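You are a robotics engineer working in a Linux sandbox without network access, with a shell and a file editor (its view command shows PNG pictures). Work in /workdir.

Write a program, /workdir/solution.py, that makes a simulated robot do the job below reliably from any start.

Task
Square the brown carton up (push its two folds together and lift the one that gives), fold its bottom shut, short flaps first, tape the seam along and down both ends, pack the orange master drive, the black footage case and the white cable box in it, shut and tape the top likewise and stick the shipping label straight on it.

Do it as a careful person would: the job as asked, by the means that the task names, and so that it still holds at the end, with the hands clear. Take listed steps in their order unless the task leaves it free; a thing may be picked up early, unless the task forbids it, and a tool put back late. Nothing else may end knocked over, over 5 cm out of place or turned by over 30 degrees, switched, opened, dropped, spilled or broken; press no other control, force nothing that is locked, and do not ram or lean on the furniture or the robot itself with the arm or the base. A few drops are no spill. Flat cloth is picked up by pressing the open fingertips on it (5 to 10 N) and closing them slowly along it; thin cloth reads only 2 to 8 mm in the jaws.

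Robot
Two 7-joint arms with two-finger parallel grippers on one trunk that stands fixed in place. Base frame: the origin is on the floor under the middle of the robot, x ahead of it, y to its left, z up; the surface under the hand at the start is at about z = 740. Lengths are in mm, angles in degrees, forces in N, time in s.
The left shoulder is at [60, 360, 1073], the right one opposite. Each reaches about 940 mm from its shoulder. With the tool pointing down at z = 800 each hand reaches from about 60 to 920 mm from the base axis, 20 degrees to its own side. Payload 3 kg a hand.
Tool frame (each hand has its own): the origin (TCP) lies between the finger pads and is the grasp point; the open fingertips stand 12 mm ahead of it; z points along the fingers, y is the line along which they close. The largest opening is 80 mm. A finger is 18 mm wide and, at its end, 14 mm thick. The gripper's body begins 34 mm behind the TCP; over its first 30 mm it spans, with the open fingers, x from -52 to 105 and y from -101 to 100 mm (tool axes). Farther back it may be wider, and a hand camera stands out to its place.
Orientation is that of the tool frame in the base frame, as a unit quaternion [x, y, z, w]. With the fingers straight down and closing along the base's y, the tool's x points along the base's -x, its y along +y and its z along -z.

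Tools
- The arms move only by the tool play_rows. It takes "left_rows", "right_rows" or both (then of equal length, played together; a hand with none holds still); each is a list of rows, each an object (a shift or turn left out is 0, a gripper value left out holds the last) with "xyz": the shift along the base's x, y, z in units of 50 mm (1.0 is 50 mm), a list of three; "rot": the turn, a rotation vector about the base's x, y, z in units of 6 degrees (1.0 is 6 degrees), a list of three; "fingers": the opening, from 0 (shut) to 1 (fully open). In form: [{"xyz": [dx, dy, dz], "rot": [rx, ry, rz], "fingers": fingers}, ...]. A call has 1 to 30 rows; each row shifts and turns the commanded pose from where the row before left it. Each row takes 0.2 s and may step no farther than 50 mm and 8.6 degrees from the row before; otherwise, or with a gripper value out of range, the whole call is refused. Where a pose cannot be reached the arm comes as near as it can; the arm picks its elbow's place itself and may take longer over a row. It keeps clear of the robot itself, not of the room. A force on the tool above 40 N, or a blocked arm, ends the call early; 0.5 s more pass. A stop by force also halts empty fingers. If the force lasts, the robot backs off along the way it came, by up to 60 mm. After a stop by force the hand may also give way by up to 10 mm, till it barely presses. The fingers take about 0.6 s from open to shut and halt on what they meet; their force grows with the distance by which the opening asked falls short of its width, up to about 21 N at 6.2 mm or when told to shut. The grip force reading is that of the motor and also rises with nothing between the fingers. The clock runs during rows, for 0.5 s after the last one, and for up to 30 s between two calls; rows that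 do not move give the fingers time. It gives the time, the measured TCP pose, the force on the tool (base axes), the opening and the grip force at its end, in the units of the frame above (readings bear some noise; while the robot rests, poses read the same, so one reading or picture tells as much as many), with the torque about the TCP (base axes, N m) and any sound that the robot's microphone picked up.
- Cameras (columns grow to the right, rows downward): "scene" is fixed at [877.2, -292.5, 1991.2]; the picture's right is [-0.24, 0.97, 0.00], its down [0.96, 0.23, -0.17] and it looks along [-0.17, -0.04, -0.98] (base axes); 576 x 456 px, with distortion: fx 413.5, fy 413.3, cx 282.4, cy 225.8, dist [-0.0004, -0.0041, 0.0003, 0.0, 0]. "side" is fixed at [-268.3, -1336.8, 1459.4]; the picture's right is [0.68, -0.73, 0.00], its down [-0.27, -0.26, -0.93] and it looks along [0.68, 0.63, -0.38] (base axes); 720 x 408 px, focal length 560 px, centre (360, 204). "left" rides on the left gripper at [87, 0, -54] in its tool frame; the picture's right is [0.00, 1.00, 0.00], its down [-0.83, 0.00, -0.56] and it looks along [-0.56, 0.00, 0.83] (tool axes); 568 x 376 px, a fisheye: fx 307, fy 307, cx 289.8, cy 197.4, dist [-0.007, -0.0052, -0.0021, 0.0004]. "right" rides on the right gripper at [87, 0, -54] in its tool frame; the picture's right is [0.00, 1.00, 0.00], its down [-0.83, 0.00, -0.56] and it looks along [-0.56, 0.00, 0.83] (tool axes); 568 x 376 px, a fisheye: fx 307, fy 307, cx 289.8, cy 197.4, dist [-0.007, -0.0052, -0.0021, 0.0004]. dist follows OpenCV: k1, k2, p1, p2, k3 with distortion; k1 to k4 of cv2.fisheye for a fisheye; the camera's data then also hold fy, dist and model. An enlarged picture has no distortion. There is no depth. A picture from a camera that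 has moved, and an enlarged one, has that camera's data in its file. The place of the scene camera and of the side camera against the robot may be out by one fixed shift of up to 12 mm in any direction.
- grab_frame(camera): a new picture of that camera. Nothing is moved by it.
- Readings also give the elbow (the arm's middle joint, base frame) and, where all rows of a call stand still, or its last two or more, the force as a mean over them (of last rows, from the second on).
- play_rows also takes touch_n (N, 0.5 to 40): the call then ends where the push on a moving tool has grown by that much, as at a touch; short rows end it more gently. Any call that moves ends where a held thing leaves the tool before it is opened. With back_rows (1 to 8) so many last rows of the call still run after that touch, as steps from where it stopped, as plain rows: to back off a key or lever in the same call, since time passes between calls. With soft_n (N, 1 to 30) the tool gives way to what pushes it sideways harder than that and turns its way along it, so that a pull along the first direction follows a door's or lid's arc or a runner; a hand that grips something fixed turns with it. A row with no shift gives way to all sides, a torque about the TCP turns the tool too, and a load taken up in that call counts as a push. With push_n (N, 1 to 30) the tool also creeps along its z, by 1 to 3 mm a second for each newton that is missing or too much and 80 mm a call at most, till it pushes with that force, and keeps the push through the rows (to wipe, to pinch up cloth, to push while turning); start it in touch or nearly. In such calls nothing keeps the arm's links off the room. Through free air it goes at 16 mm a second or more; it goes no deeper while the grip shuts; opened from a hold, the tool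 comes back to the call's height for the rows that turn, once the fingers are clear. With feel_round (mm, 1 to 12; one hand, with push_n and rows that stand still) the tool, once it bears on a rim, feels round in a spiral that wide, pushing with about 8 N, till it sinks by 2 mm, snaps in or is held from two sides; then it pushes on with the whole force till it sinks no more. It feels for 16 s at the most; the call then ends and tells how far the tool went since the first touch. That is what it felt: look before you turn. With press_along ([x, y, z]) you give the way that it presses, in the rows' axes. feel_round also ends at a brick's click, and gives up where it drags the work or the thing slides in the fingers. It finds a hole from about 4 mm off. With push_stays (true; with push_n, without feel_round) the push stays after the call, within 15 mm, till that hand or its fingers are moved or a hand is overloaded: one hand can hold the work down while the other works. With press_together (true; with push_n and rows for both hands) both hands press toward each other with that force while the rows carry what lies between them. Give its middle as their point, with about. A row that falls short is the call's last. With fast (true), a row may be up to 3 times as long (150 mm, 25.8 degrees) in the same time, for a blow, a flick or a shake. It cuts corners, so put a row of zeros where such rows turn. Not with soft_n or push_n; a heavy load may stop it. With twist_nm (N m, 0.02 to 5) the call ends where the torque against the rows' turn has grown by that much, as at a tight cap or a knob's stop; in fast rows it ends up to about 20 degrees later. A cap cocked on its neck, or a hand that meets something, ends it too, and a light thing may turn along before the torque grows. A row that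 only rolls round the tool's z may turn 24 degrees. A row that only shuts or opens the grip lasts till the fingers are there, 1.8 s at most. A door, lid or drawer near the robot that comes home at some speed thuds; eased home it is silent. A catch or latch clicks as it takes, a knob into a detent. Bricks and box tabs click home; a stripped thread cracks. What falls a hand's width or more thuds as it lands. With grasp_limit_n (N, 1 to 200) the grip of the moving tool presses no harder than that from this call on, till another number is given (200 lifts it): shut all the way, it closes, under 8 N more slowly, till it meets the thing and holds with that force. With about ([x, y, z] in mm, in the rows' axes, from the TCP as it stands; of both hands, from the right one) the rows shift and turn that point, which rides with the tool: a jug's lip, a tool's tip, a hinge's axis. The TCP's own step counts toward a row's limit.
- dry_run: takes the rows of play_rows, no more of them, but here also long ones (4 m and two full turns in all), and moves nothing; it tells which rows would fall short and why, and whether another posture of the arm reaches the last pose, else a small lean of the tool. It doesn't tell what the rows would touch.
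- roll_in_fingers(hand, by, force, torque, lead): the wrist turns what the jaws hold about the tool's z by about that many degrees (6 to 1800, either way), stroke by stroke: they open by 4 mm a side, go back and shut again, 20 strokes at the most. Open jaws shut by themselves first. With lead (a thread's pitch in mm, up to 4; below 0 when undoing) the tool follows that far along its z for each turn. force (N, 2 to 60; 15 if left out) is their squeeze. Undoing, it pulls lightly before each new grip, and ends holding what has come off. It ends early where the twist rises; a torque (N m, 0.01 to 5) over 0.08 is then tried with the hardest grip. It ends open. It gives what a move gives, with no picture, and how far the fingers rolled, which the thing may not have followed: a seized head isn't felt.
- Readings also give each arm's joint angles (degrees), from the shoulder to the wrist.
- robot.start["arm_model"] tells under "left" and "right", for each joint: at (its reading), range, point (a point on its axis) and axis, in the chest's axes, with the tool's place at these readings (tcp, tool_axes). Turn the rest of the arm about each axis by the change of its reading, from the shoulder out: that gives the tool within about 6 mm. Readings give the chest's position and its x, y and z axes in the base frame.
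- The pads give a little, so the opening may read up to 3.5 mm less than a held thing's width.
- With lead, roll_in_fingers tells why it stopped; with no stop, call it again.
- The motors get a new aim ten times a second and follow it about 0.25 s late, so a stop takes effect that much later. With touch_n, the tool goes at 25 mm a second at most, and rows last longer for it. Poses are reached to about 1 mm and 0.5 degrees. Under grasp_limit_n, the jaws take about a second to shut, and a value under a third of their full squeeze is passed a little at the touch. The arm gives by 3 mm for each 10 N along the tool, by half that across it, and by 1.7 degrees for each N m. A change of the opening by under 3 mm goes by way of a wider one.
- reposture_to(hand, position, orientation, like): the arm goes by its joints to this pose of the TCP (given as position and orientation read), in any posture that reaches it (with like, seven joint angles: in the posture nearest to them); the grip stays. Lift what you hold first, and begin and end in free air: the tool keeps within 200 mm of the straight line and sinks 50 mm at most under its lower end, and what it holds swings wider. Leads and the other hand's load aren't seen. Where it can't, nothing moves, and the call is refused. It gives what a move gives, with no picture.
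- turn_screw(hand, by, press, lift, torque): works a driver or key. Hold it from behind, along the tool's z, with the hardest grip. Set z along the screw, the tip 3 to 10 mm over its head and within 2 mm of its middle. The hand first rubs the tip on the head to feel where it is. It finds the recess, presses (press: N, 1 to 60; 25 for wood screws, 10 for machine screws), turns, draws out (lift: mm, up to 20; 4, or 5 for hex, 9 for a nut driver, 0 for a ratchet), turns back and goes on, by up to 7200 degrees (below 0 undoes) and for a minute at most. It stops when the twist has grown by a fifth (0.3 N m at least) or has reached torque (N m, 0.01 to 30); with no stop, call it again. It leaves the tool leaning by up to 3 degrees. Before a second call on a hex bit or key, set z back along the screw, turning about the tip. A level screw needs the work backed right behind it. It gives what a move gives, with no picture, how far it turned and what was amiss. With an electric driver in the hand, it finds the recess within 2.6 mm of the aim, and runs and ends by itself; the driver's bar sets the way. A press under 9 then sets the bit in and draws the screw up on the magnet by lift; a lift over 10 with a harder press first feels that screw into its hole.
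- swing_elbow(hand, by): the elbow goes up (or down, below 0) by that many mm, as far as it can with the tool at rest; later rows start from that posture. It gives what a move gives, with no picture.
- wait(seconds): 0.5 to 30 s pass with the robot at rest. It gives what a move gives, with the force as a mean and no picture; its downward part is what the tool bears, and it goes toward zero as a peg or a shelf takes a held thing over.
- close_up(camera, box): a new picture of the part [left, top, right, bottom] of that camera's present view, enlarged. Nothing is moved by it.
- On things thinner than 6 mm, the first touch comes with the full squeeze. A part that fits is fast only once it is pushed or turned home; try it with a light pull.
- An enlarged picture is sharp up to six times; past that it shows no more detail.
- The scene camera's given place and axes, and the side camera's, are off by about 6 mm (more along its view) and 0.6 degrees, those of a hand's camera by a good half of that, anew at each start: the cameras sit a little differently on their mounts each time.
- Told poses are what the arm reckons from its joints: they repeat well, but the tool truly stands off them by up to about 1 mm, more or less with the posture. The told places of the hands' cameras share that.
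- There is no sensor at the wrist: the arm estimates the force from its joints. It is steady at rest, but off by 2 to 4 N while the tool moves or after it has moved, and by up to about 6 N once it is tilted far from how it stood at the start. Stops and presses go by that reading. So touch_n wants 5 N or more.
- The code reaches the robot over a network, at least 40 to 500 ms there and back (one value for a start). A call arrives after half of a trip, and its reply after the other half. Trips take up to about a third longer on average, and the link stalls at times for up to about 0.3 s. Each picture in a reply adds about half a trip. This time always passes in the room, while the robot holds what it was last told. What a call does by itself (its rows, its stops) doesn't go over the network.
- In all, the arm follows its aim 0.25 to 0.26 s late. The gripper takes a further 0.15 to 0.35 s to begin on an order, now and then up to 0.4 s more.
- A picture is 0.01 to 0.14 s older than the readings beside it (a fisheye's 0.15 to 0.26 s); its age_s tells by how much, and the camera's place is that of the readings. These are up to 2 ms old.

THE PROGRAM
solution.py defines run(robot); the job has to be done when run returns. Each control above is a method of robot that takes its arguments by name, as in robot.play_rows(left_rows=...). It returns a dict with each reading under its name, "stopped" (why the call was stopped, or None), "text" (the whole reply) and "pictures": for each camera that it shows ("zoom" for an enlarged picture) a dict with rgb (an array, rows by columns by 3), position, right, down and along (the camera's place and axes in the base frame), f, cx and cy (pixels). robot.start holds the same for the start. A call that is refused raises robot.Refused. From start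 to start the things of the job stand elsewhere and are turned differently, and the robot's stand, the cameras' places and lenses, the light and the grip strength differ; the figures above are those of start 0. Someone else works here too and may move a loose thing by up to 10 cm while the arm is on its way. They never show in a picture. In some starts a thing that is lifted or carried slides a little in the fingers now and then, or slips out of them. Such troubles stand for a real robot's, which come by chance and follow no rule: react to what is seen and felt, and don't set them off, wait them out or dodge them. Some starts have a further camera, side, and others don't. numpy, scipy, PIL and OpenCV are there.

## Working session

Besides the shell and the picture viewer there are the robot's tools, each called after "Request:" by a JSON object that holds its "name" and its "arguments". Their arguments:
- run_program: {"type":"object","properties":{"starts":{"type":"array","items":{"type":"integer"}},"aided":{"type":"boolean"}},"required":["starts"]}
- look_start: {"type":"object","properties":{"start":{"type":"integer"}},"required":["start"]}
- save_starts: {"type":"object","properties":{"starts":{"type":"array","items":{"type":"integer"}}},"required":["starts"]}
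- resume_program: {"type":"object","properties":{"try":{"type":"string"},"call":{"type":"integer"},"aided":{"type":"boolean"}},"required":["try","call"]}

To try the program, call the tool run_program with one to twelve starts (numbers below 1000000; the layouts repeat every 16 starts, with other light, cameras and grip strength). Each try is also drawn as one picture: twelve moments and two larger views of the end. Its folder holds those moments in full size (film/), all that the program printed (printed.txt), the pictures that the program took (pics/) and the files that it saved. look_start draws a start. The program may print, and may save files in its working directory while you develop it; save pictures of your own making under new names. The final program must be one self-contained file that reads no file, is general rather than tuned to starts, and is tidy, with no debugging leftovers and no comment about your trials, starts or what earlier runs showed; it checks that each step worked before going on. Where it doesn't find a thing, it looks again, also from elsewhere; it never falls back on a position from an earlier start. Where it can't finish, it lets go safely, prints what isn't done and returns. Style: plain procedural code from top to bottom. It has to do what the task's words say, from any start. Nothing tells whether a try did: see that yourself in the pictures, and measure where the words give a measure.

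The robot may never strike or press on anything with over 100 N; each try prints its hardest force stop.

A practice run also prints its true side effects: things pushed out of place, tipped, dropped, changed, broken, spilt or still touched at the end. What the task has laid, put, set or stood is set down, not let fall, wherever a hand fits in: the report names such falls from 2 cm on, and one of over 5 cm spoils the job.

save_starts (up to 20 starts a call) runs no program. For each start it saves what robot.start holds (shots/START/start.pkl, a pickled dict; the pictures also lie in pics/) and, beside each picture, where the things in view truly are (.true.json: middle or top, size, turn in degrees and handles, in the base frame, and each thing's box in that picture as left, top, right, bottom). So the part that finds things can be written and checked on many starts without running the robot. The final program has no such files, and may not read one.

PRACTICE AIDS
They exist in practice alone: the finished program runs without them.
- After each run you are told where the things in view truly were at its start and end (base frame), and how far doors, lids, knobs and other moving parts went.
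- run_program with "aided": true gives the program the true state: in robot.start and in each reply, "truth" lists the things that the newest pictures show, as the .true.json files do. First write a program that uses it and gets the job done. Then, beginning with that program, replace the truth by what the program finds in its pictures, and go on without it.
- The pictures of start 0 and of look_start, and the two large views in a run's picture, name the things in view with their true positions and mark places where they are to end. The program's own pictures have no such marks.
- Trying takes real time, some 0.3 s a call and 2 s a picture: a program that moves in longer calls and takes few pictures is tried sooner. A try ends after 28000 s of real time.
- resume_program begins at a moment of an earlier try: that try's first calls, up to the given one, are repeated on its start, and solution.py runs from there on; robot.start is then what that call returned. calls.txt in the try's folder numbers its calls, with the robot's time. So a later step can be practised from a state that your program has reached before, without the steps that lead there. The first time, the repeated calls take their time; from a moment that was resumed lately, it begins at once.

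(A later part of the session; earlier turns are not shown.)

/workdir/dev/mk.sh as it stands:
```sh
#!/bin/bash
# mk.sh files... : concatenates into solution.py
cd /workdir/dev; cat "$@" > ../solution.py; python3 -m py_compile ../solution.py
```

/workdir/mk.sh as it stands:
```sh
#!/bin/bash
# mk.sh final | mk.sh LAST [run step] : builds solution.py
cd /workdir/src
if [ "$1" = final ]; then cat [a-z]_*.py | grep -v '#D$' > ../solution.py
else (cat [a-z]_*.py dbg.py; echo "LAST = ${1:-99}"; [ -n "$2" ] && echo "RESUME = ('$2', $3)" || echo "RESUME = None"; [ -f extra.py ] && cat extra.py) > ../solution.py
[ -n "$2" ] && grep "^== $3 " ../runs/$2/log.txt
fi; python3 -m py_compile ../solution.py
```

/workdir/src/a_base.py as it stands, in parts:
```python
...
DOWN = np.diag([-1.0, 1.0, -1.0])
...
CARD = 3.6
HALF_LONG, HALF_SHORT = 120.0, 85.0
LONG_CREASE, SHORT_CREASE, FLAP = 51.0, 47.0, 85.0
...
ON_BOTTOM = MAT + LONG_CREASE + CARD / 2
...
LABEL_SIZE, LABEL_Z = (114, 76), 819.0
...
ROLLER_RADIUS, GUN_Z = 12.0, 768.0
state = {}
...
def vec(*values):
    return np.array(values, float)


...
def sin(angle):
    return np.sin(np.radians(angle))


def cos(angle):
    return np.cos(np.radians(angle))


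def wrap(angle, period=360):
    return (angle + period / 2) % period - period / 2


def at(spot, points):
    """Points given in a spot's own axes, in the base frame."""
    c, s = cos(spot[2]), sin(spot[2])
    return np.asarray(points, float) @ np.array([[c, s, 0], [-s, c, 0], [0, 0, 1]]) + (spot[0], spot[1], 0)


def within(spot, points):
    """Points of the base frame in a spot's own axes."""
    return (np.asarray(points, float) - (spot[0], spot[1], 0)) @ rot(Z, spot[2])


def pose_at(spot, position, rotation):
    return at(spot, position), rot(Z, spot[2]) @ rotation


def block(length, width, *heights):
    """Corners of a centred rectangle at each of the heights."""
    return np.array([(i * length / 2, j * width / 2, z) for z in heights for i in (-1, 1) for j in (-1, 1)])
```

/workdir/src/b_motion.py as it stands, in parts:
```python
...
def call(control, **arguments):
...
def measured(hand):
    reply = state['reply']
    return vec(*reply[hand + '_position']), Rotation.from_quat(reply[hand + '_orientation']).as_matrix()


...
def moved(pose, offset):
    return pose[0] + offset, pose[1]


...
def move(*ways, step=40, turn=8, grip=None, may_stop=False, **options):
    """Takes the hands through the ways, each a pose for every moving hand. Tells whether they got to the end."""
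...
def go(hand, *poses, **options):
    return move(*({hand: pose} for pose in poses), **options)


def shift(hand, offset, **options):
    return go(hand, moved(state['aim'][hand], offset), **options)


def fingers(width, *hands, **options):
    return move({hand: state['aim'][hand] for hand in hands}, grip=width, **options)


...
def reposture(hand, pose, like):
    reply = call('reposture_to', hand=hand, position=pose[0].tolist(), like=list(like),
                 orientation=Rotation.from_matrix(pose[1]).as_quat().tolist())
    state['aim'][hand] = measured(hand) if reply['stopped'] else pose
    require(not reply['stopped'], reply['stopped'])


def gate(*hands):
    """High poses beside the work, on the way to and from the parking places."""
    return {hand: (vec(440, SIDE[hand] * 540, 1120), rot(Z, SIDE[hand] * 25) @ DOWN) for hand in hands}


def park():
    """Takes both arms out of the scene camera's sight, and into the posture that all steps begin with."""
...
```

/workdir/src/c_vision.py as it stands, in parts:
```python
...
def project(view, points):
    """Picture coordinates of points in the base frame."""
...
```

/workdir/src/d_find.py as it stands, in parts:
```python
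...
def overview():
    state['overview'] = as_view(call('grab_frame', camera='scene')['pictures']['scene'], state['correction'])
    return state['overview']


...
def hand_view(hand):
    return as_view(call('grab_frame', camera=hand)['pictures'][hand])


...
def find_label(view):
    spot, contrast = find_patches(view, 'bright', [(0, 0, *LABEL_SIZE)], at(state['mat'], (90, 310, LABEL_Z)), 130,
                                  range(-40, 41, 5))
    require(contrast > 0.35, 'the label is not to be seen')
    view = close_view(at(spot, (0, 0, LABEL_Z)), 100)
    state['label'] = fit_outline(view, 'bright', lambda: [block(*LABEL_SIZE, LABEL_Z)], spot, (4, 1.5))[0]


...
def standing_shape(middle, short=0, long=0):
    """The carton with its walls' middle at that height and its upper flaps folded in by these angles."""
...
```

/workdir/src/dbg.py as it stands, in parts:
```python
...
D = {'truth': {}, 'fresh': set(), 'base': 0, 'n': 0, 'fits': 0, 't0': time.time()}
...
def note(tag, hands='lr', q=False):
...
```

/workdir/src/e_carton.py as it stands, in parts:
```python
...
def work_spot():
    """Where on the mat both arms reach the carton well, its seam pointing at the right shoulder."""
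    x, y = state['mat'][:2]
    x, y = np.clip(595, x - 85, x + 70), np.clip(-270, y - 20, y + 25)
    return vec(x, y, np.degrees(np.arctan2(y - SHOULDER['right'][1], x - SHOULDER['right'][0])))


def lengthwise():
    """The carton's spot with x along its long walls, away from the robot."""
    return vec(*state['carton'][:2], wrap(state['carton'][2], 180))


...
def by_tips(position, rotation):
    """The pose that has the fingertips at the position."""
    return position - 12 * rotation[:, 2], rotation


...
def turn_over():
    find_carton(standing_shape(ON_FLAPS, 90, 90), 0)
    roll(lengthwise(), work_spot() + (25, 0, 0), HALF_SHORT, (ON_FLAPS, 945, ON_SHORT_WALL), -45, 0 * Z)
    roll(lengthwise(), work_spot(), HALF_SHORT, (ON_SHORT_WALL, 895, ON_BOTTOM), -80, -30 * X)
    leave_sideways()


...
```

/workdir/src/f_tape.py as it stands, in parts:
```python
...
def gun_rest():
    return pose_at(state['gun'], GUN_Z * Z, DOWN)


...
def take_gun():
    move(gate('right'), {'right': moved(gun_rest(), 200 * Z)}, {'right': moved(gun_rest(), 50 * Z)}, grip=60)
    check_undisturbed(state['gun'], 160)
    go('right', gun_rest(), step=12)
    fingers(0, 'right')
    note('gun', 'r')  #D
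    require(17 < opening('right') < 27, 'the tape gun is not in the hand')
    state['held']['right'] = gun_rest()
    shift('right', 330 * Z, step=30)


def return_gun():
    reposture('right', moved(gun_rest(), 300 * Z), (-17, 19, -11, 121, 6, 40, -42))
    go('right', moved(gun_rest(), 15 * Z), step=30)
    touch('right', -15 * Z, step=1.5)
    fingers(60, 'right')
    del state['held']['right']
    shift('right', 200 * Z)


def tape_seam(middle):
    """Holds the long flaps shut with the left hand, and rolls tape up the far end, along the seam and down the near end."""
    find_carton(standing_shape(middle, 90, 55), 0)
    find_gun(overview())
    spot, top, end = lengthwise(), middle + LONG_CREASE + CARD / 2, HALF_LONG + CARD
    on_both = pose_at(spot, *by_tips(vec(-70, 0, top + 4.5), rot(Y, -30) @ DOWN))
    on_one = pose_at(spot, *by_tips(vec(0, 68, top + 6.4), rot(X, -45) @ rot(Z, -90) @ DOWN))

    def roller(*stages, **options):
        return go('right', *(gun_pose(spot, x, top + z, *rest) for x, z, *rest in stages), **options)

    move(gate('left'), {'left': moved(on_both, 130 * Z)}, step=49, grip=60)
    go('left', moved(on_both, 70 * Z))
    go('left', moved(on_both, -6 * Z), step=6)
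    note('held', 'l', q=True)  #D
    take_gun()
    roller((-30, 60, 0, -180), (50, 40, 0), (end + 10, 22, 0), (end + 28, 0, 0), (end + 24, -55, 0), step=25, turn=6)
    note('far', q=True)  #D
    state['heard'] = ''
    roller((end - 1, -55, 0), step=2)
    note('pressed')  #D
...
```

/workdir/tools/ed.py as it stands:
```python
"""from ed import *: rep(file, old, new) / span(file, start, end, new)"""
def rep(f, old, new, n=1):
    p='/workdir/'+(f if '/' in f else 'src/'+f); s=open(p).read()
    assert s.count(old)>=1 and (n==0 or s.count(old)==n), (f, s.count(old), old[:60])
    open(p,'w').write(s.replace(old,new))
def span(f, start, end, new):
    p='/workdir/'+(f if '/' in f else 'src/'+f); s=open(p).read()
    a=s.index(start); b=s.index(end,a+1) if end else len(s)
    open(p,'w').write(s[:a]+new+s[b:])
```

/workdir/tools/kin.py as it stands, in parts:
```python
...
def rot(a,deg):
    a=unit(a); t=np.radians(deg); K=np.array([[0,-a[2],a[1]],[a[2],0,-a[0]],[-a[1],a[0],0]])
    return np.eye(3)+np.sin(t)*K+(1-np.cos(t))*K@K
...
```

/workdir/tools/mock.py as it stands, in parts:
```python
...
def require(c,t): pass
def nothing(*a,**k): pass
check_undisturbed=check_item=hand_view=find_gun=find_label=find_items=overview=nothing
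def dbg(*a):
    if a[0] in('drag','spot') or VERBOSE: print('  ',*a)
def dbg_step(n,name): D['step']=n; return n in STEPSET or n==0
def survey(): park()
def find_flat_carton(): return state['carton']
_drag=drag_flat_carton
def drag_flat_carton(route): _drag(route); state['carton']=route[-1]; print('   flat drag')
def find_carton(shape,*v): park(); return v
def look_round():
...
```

View /workdir/pics/m.png

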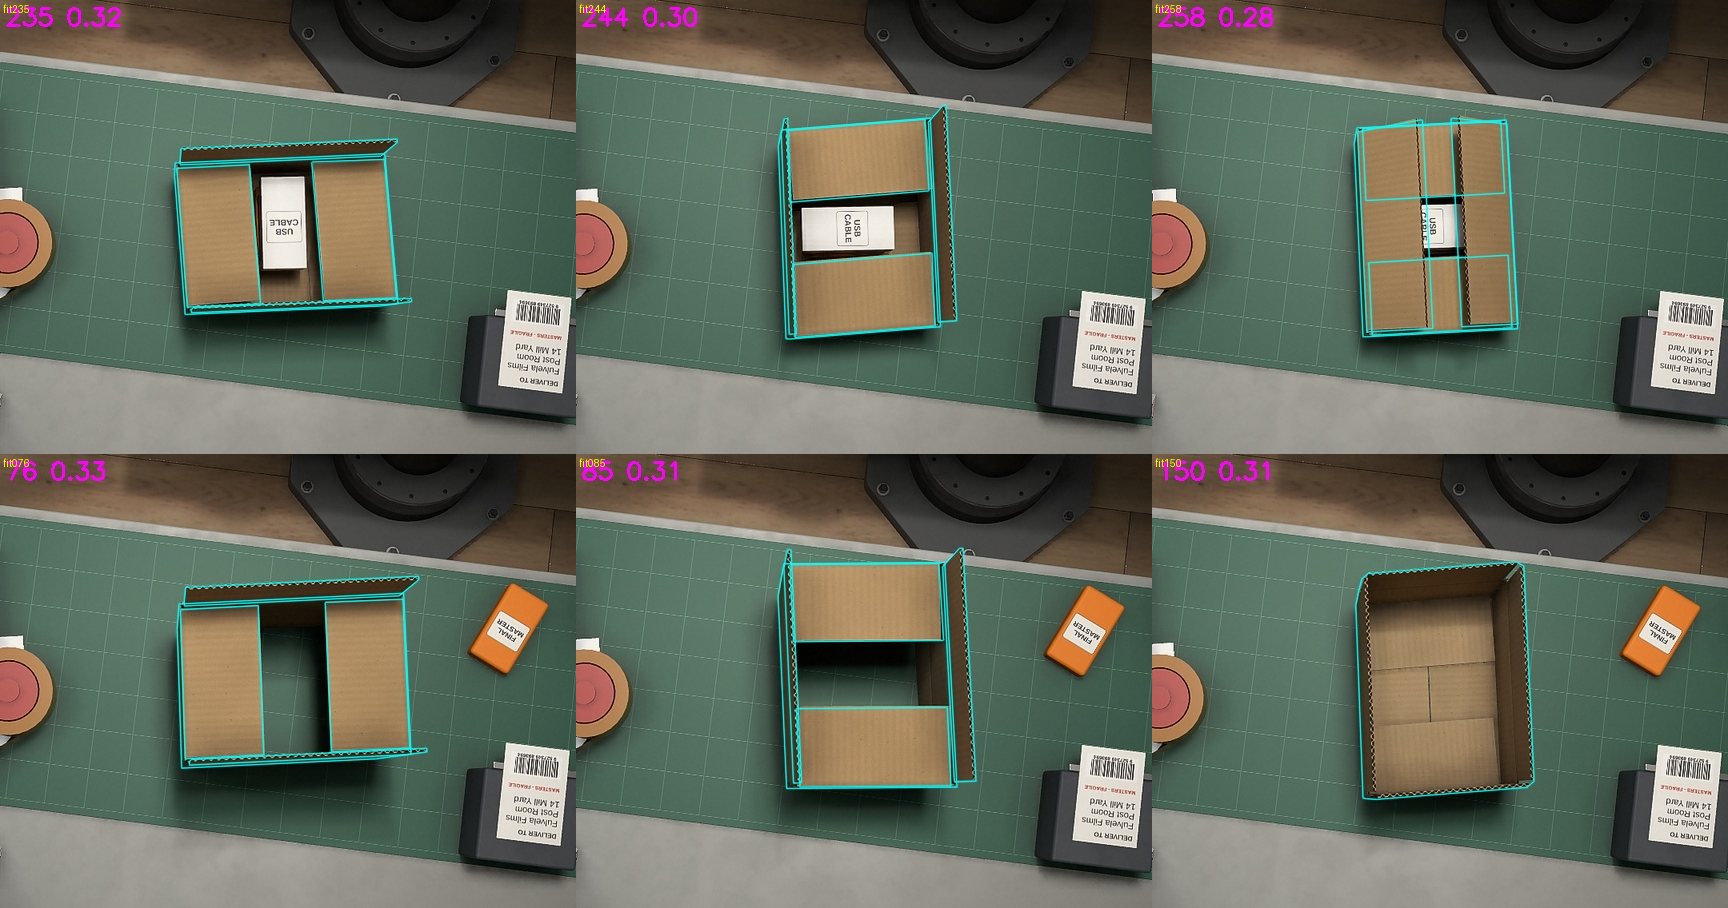

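```bash
cd /workdir && cat > src/h_label.py <<'E'

# ---------------------------------------------------------------- labelling

LABEL_GRIP = rot(Y, -90) @ rot(Z, -90) @ DOWN


def label_pose(spot, x, y, z, pitch, in_hand=(-4, 0, 0)):
    """The left hand's pose that has the label's near edge at (x, y, z) of the spot and the label pitched down ahead."""
    axes = rot(Y, pitch) @ rot(Z, -in_hand[2])
    return pose_at(spot, vec(x, y, z) - axes @ (*in_hand[:2], 0), axes @ LABEL_GRIP)


def carry_label(*poses, **options):
    """Paper is too thin for the hand to feel surely, so a stop for its loss is passed over, and a look decides."""
    for pose in poses:
        require(any(go('left', pose, may_stop=True, **options) for _ in range(4)), 'the left hand was stopped')


def take_label():
    """Pinches the label's free end and peels it off the feeder. Gives the spot of its near edge in the fingers."""
    find_label(overview())
    spot, edge = state['label'], -LABEL_SIZE[0] / 2
    move(gate('left'), step=49, grip=24)
    reposture('left', label_pose(spot, edge - 40, 0, LABEL_Z + 170, 45), (29, 35, -1, 111, -109, 21, 41))
    go('left', label_pose(spot, edge - 35, 0, LABEL_Z + 14, 45), step=25)
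    go('left', label_pose(spot, edge - 10, 0, LABEL_Z + 9, 45), label_pose(spot, edge + 8, 0, LABEL_Z + 9, 45), step=5)
    note('under', 'l', q=True)  #D
    go('left', label_pose(spot, edge + 8, 0, LABEL_Z + 16, 45), step=3, grip=12)
    go('left', label_pose(spot, edge + 8, 0, LABEL_Z + 19, 45), step=1, grip=0)
    fingers(0, 'left')
    note('pinched', 'l'); dbg_label()  #D
    carry_label(label_pose(spot, edge - 40, 0, LABEL_Z + 70, 45), label_pose(spot, edge - 120, 0, LABEL_Z + 130, 30), step=8)
    note('peeled', 'l', q=True)  #D
    position, rotation = measured('left')
    axes = rotation @ LABEL_GRIP.T
    view = close_view(position + 53 * axes[:, 0], 110)
    view = dict(view, position=(view['position'] - position) @ axes, axes=axes.T @ view['axes'])
    seen, contrast = fit_outline(view, 'bright', lambda: [block(*LABEL_SIZE, 0)], [(53 * cos(a), 53 * sin(a), a) for a in range(-20, 21, 4)], (4, 1.5))
    dbg('in hand', seen, contrast); dbg_label()  #D
    require(contrast > 0.15, 'the label is not in the hand')
    return (*at(seen, edge * X)[:2], seen[2])


def stick_label():
    """Lays the label along one top flap, far end first, and presses it down from end to end with the other hand."""
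    find_carton(standing_shape(ON_BOTTOM, 90, 90), 0)
    spot, top = lengthwise(), ON_BOTTOM + LONG_CREASE + CARD / 2
    in_hand = take_label()
    far, side = 42, 43

    def held(back, height, pitch):
        return label_pose(spot, far - back, side, top + height, pitch, in_hand)

    def dab(x, height):
        return pose_at(spot, *by_tips(vec(x, side, top + height), DOWN))

    carry_label(held(99, 110, 30), held(99, 66, 30), step=20)
    carry_label(held(99, 57, 30), held(104, 40, 38), held(104, 23.5, 50), step=3, turn=2)
    note('laid', 'l', q=True); dbg_label()  #D
    tack = pose_at(spot, *by_tips(vec(far - 18, side - 15, top + 6.4), rot(X, 45) @ rot(Z, 90) @ DOWN))
    move(gate('right'), {'right': moved(tack, vec(0, -80, 80))}, {'right': moved(tack, 15 * Z)}, grip=0)
    go('right', moved(tack, -4 * Z), step=3)
    note('tacked'); dbg_label()  #D
    carry_label(held(104, 26, 50), step=1, grip=9)
    carry_label(held(125, 45, 50), step=2)
    note('released'); dbg_label()  #D
    go('left', held(150, 150, 50))
    shift('right', 70 * Z)
    move(gate('left'), step=49, may_stop=True)
    go('right', dab(far - 12, 50), grip=30)
    for x in np.linspace(far - 12, far - LABEL_SIZE[0] + 12, 7):
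        go('right', dab(x, 8), dab(x, -3.5), step=3)
        note('dab', 'r')  #D
        go('right', dab(x, 8), step=6)
    shift('right', 150 * Z)
    park()
    close_view(at(spot, top * Z), 170); dbg_label()  #D

E
cat >> src/dbg.py <<'E'
def dbg_label():
    call('close_up', camera='side', box=[200, 60, 520, 300]) if 'side' in D.setdefault('cams', state['robot'].start.get('pictures', {})) else overview()
    t = D['truth'].get('shipping label')
    if t and 'shipping label' in D['fresh']: dbg('   label', {k: v for k, v in t.items() if k not in ('name', 'box', 'size', 'boxes')}, 'in carton', within(lengthwise(), t['centre']), round(wrap(t['yaw'] + 90 - lengthwise()[2], 180), 1))
def dbg_tape(middle):
    spot, top = lengthwise(), middle + 53
    move(gate('left'), step=49, may_stop=True)
    for tag, x, y, yaw in (('near', -215, 0, 0), ('far', 190, -50, 125)):
        go('right', pose_at(spot, (x, y, top + 130), rot(Z, yaw) @ DOWN), pose_at(spot, (x, y, top + 20), rot(Z, yaw) @ rot(Y, -10 if x < 0 else 0) @ DOWN), step=49, grip=80, may_stop=True)
        v = hand_view('right'); c = project(v, at(spot, (np.sign(x) * 124, 0, top - 35)))
        box = np.clip([c[0] - 110, c[1] - 73, c[0] + 110, c[1] + 73], 0, [v['rgb'].shape[1], v['rgb'].shape[0]] * 2)
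        cv2.imwrite(f'tape{D["n"]:03d}{tag}.jpg', call('close_up', camera='right', box=[int(b) for b in box])['pictures']['zoom']['rgb'][..., ::-1])
        shift('right', 110 * Z, may_stop=True)
E
PYTHONPATH=tools python3 - <<'E'
from ed import *
rep('f_tape.py',"    return_gun()\n    require","    return_gun()\n    dbg_tape(middle)  #D\n    require")
E
./mk.sh 11; grep -n "dbg_label\|dbg_tape" tools/mock.py; sed -i 's/^check_undisturbed=/dbg_label=check_undisturbed=/' tools/mock.py; cat >> /tmp/patch.txt <<'E'
E
PYTHONPATH=tools python3 - <<'E'
from ed import *
rep('tools/mock.py',"def survey(): park()\n","""def survey(): park()
dbg_tape=nothing
def close_view(*a): return dict(position=Z,axes=np.eye(3))
def fit_outline(*a,**k): return vec(53,0,0),1
""")
E
python3 tools/mock.py "range(16)" "[1,2,3,4,5,9,10,11]" | grep -v "spot\|drag" | head -80
```

```text
0 work [ 595.  -222.    14.5] pack [ 567. -172.   32.] 735
   5 roll:720 left unreachable at 555,-85,928 q 40,24,-0,125,164,52,-66
1 work [ 565.  -270.    10.1] pack [ 530. -205.   32.] 735
   5 roll:720 left unreachable at 534,-129,928 q 40,27,3,122,164,56,-75
2 work [ 595.  -270.     9.5] pack [ 530. -205.   32.] 735
3 work [ 595.  -190.    17.6] pack [ 570. -165.   32.] 732
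   5 roll:720 left unreachable at 549,-55,928 q 39,21,-1,129,164,50,-60
   10 tape_seam:924 left unreachable at 572,-77,960 q 23,38,4,90,-120,-33,87
   11 park:195 left unreachable at 544,55,995 q 23,19,-7,111,-126,-33,106
4 work [ 610.  -240.    12.3] pack [ 620. -115.   32.] 734
   4 tape_seam:902 right unreachable at 662,-503,1134 q -34,60,42,25,1,136,27
   5 roll:725 left unreachable at 584,-149,884 q 30,39,12,110,164,53,-80
5 work [ 595.  -240.    12.6] pack [ 545. -190.   32.] 733
   5 roll:720 left unreachable at 558,-102,928 q 38,27,2,123,164,56,-74
6 work [ 595.  -239.    12.7] pack [ 561.8 -172.7   32. ] 732
   5 roll:720 left unreachable at 558,-101,928 q 38,26,2,123,164,56,-74
7 work [ 595.  -295.     6.9] pack [ 500. -225.   32.] 732
8 work [ 595.  -190.    17.6] pack [ 570. -165.   32.] 732
   5 roll:720 left unreachable at 549,-55,928 q 39,21,-1,129,164,50,-60
   10 tape_seam:924 left unreachable at 572,-77,960 q 23,38,4,90,-120,-33,87
   11 park:195 left unreachable at 544,55,995 q 23,19,-7,111,-126,-33,106
9 work [ 595.  -295.     6.9] pack [ 500. -225.   32.] 732
10 work [ 595.  -177.    18.9] pack [ 578. -157.   32.] 732
   5 roll:720 left unreachable at 546,-44,928 q 38,20,-0,131,164,51,-61
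   11 park:195 left unreachable at 542,65,995 q 23,18,-8,113,-125,-33,104
11 work [ 595.  -279.     8.6] pack [ 510. -219.   32.] 733
12 work [ 595.  -270.     9.5] pack [ 528.9 -203.2   32. ] 733
13 work [ 565.  -270.    10.1] pack [ 530. -205.   32.] 735
   5 roll:720 left unreachable at 534,-129,928 q 40,27,3,122,164,56,-75
14 work [ 595.  -270.     9.5] pack [ 533.1 -201.9   32. ] 735
15 work [ 595.  -240.    12.6] pack [ 545. -190.   32.] 733
   5 roll:720 left unreachable at 558,-102,928 q 38,27,2,123,164,56,-74
sim time 630
```

```bash
cd /workdir && PYTHONPATH=tools python3 - <<'E'
from ed import *
rep('e_carton.py',"ON_BOTTOM), -80, -30 * X)","ON_BOTTOM), -62, -30 * X)")
rep('f_tape.py',"vec(0, 68, top + 6.4), rot(X, -45)","vec(0, 70, top + 4.9), rot(X, -33)")
rep('f_tape.py',"    shift('right', 330 * Z, step=30)\n","    go('right', moved(gun_rest(), 120 * Z), (vec(540, gun_rest()[0][1], GUN_Z + 330), gun_rest()[1]), step=30)\n")
rep('f_tape.py',"    move(gate('left'), {'left': moved(on_both, 130 * Z)}, step=49, grip=60)\n","    move(gate('left'), step=49, grip=60)\n    reposture('left', moved(on_both, 150 * Z), (35, 30, 20, 90, -45, 65, 55))\n")
rep('tools/kin.py',"        Ji=J.T@","        for _ in range(2):\n            d=np.linalg.lstsq(J,e,rcond=None)[0]; J[:,((q>=r[:,1])&(d>0))|((q<=r[:,0])&(d<0))]=0\n        Ji=J.T@")
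E
./mk.sh 11; python3 tools/mock.py "range(16)" "[1,2,3,4,5,9,10,11]" | grep -v "spot\|drag\|work" | head -40;  python3 tools/mock.py "[2,10]" "[1,2,3,4,5,9,10,11]" -v | grep "held\|near\|under\|peeled\|laid\|beside" | cut -c1-160
```

```text
   5 roll:723 left unreachable at 561,-104,868 q -16,58,57,115,164,40,-102
   5 roll:723 left unreachable at 561,-104,868 q -16,58,57,115,164,40,-102
   5 roll:720 left unreachable at 544,-46,928 q -1,23,37,130,164,46,-69
sim time 627
   [28] beside |l 580,-176,861 F0,0,0 q38,43,4,100,134,41,-22 |r 580,-472,861 F0,0,0 q-33,33,1,118,69,81,-19  
   [72] held |l 520,-283,942 F0,0,0 o60 q63,48,-6,71,-30,54,85  
   [85] near |l 582,-195,944 F0,0,0 o60 q44,36,2,94,39,28,-66 |r 357,-310,1075 F0,0,0 q-29,-10,-1,152,58,113,-23  
   [102] beside |l 576,-158,880 F0,0,0 q41,37,2,105,149,37,-30 |r 614,-382,880 F0,0,0 q-22,33,1,115,70,82,-16  
   [107] beside |l 572,-163,868 F0,0,0 q40,39,4,106,159,45,-55 |r 609,-387,868 F0,0,0 q-25,36,2,116,75,84,-36  
   [159] held |l 520,-283,858 F0,0,0 o60 q64,55,-8,70,-30,48,89  
   [172] near |l 582,-195,861 F0,0,0 o60 q37,45,11,93,36,19,-69 |r 357,-310,991 F0,0,0 q-27,3,-1,151,55,105,-34  
   [189] under |l 639,40,825 F0,0,0 o24 q28,36,-0,110,-109,21,41  
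   [194] peeled |l 511,40,947 F0,0,0 q40,7,1,138,-114,38,52  
   [199] laid |l 529,-237,870 F0,0,0 q56,47,2,83,-56,47,16  
   [262] beside |l 563,-63,861 F0,0,0 q30,32,3,119,130,51,-26 |r 563,-359,861 F0,0,0 q-22,26,2,130,81,74,-24  
   [306] held |l 523,-202,942 F0,0,0 o60 q62,37,-8,89,-32,51,94  
   [319] near |l 570,-105,944 F0,0,0 o60 q41,25,3,112,47,19,-70 |r 367,-255,1075 F0,0,0 q-17,-7,-1,149,60,112,-22  
   [336] beside |l 558,-70,880 F0,0,0 q37,28,1,121,160,43,-38 |r 632,-284,880 F0,0,0 q-12,35,1,110,70,81,-14  
   [341] beside |l 555,-80,868 F0,0,0 q-21,58,58,120,164,42,-104 |r 628,-294,868 F0,0,0 q-14,38,2,111,75,84,-34  
   [393] held |l 523,-202,858 F0,0,0 o60 q65,44,-12,89,-31,44,98  
   [406] near |l 570,-105,861 F0,0,0 o60 q10,40,33,114,3,4,-42 |r 367,-255,991 F0,0,0 q-16,5,-0,148,58,105,-33  
   [423] under |l 633,153,825 F0,0,0 o24 q13,30,5,119,-131,19,53  
   [428] peeled |l 505,153,947 F0,0,0 q27,-3,1,150,-131,33,62  
   [433] laid |l 525,-156,870 F0,0,0 q53,38,1,99,-58,48,26  
```

```bash
cd /workdir && PYTHONPATH=tools python3 - <<'E'
from ed import *
rep('e_carton.py',"work_spot() + (25, 0, 0), HALF_SHORT","work_spot() * (1, 1, 0) + (25, 0, 0), HALF_SHORT")
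E
cat > tools/sum.sh <<'E'
#!/bin/bash
# sum.sh [run number] [extra grep]: troubles and last step of each start of a run
cd /workdir; n=${1:-$(ls runs | sort -V | tail -1 | cut -d_ -f1)}
for d in $(ls -d runs/${n}_* | sort -V); do echo "## $d $(grep '^==' $d/log.txt | tail -1)"; grep -E "STOP|CRASH|RETRY|extra \{'[^h]|thud|crack${2:+|$2}" $d/log.txt | cut -c1-210; done; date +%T
E
chmod +x tools/sum.sh; ./mk.sh 11
```

```text
(no output)
```

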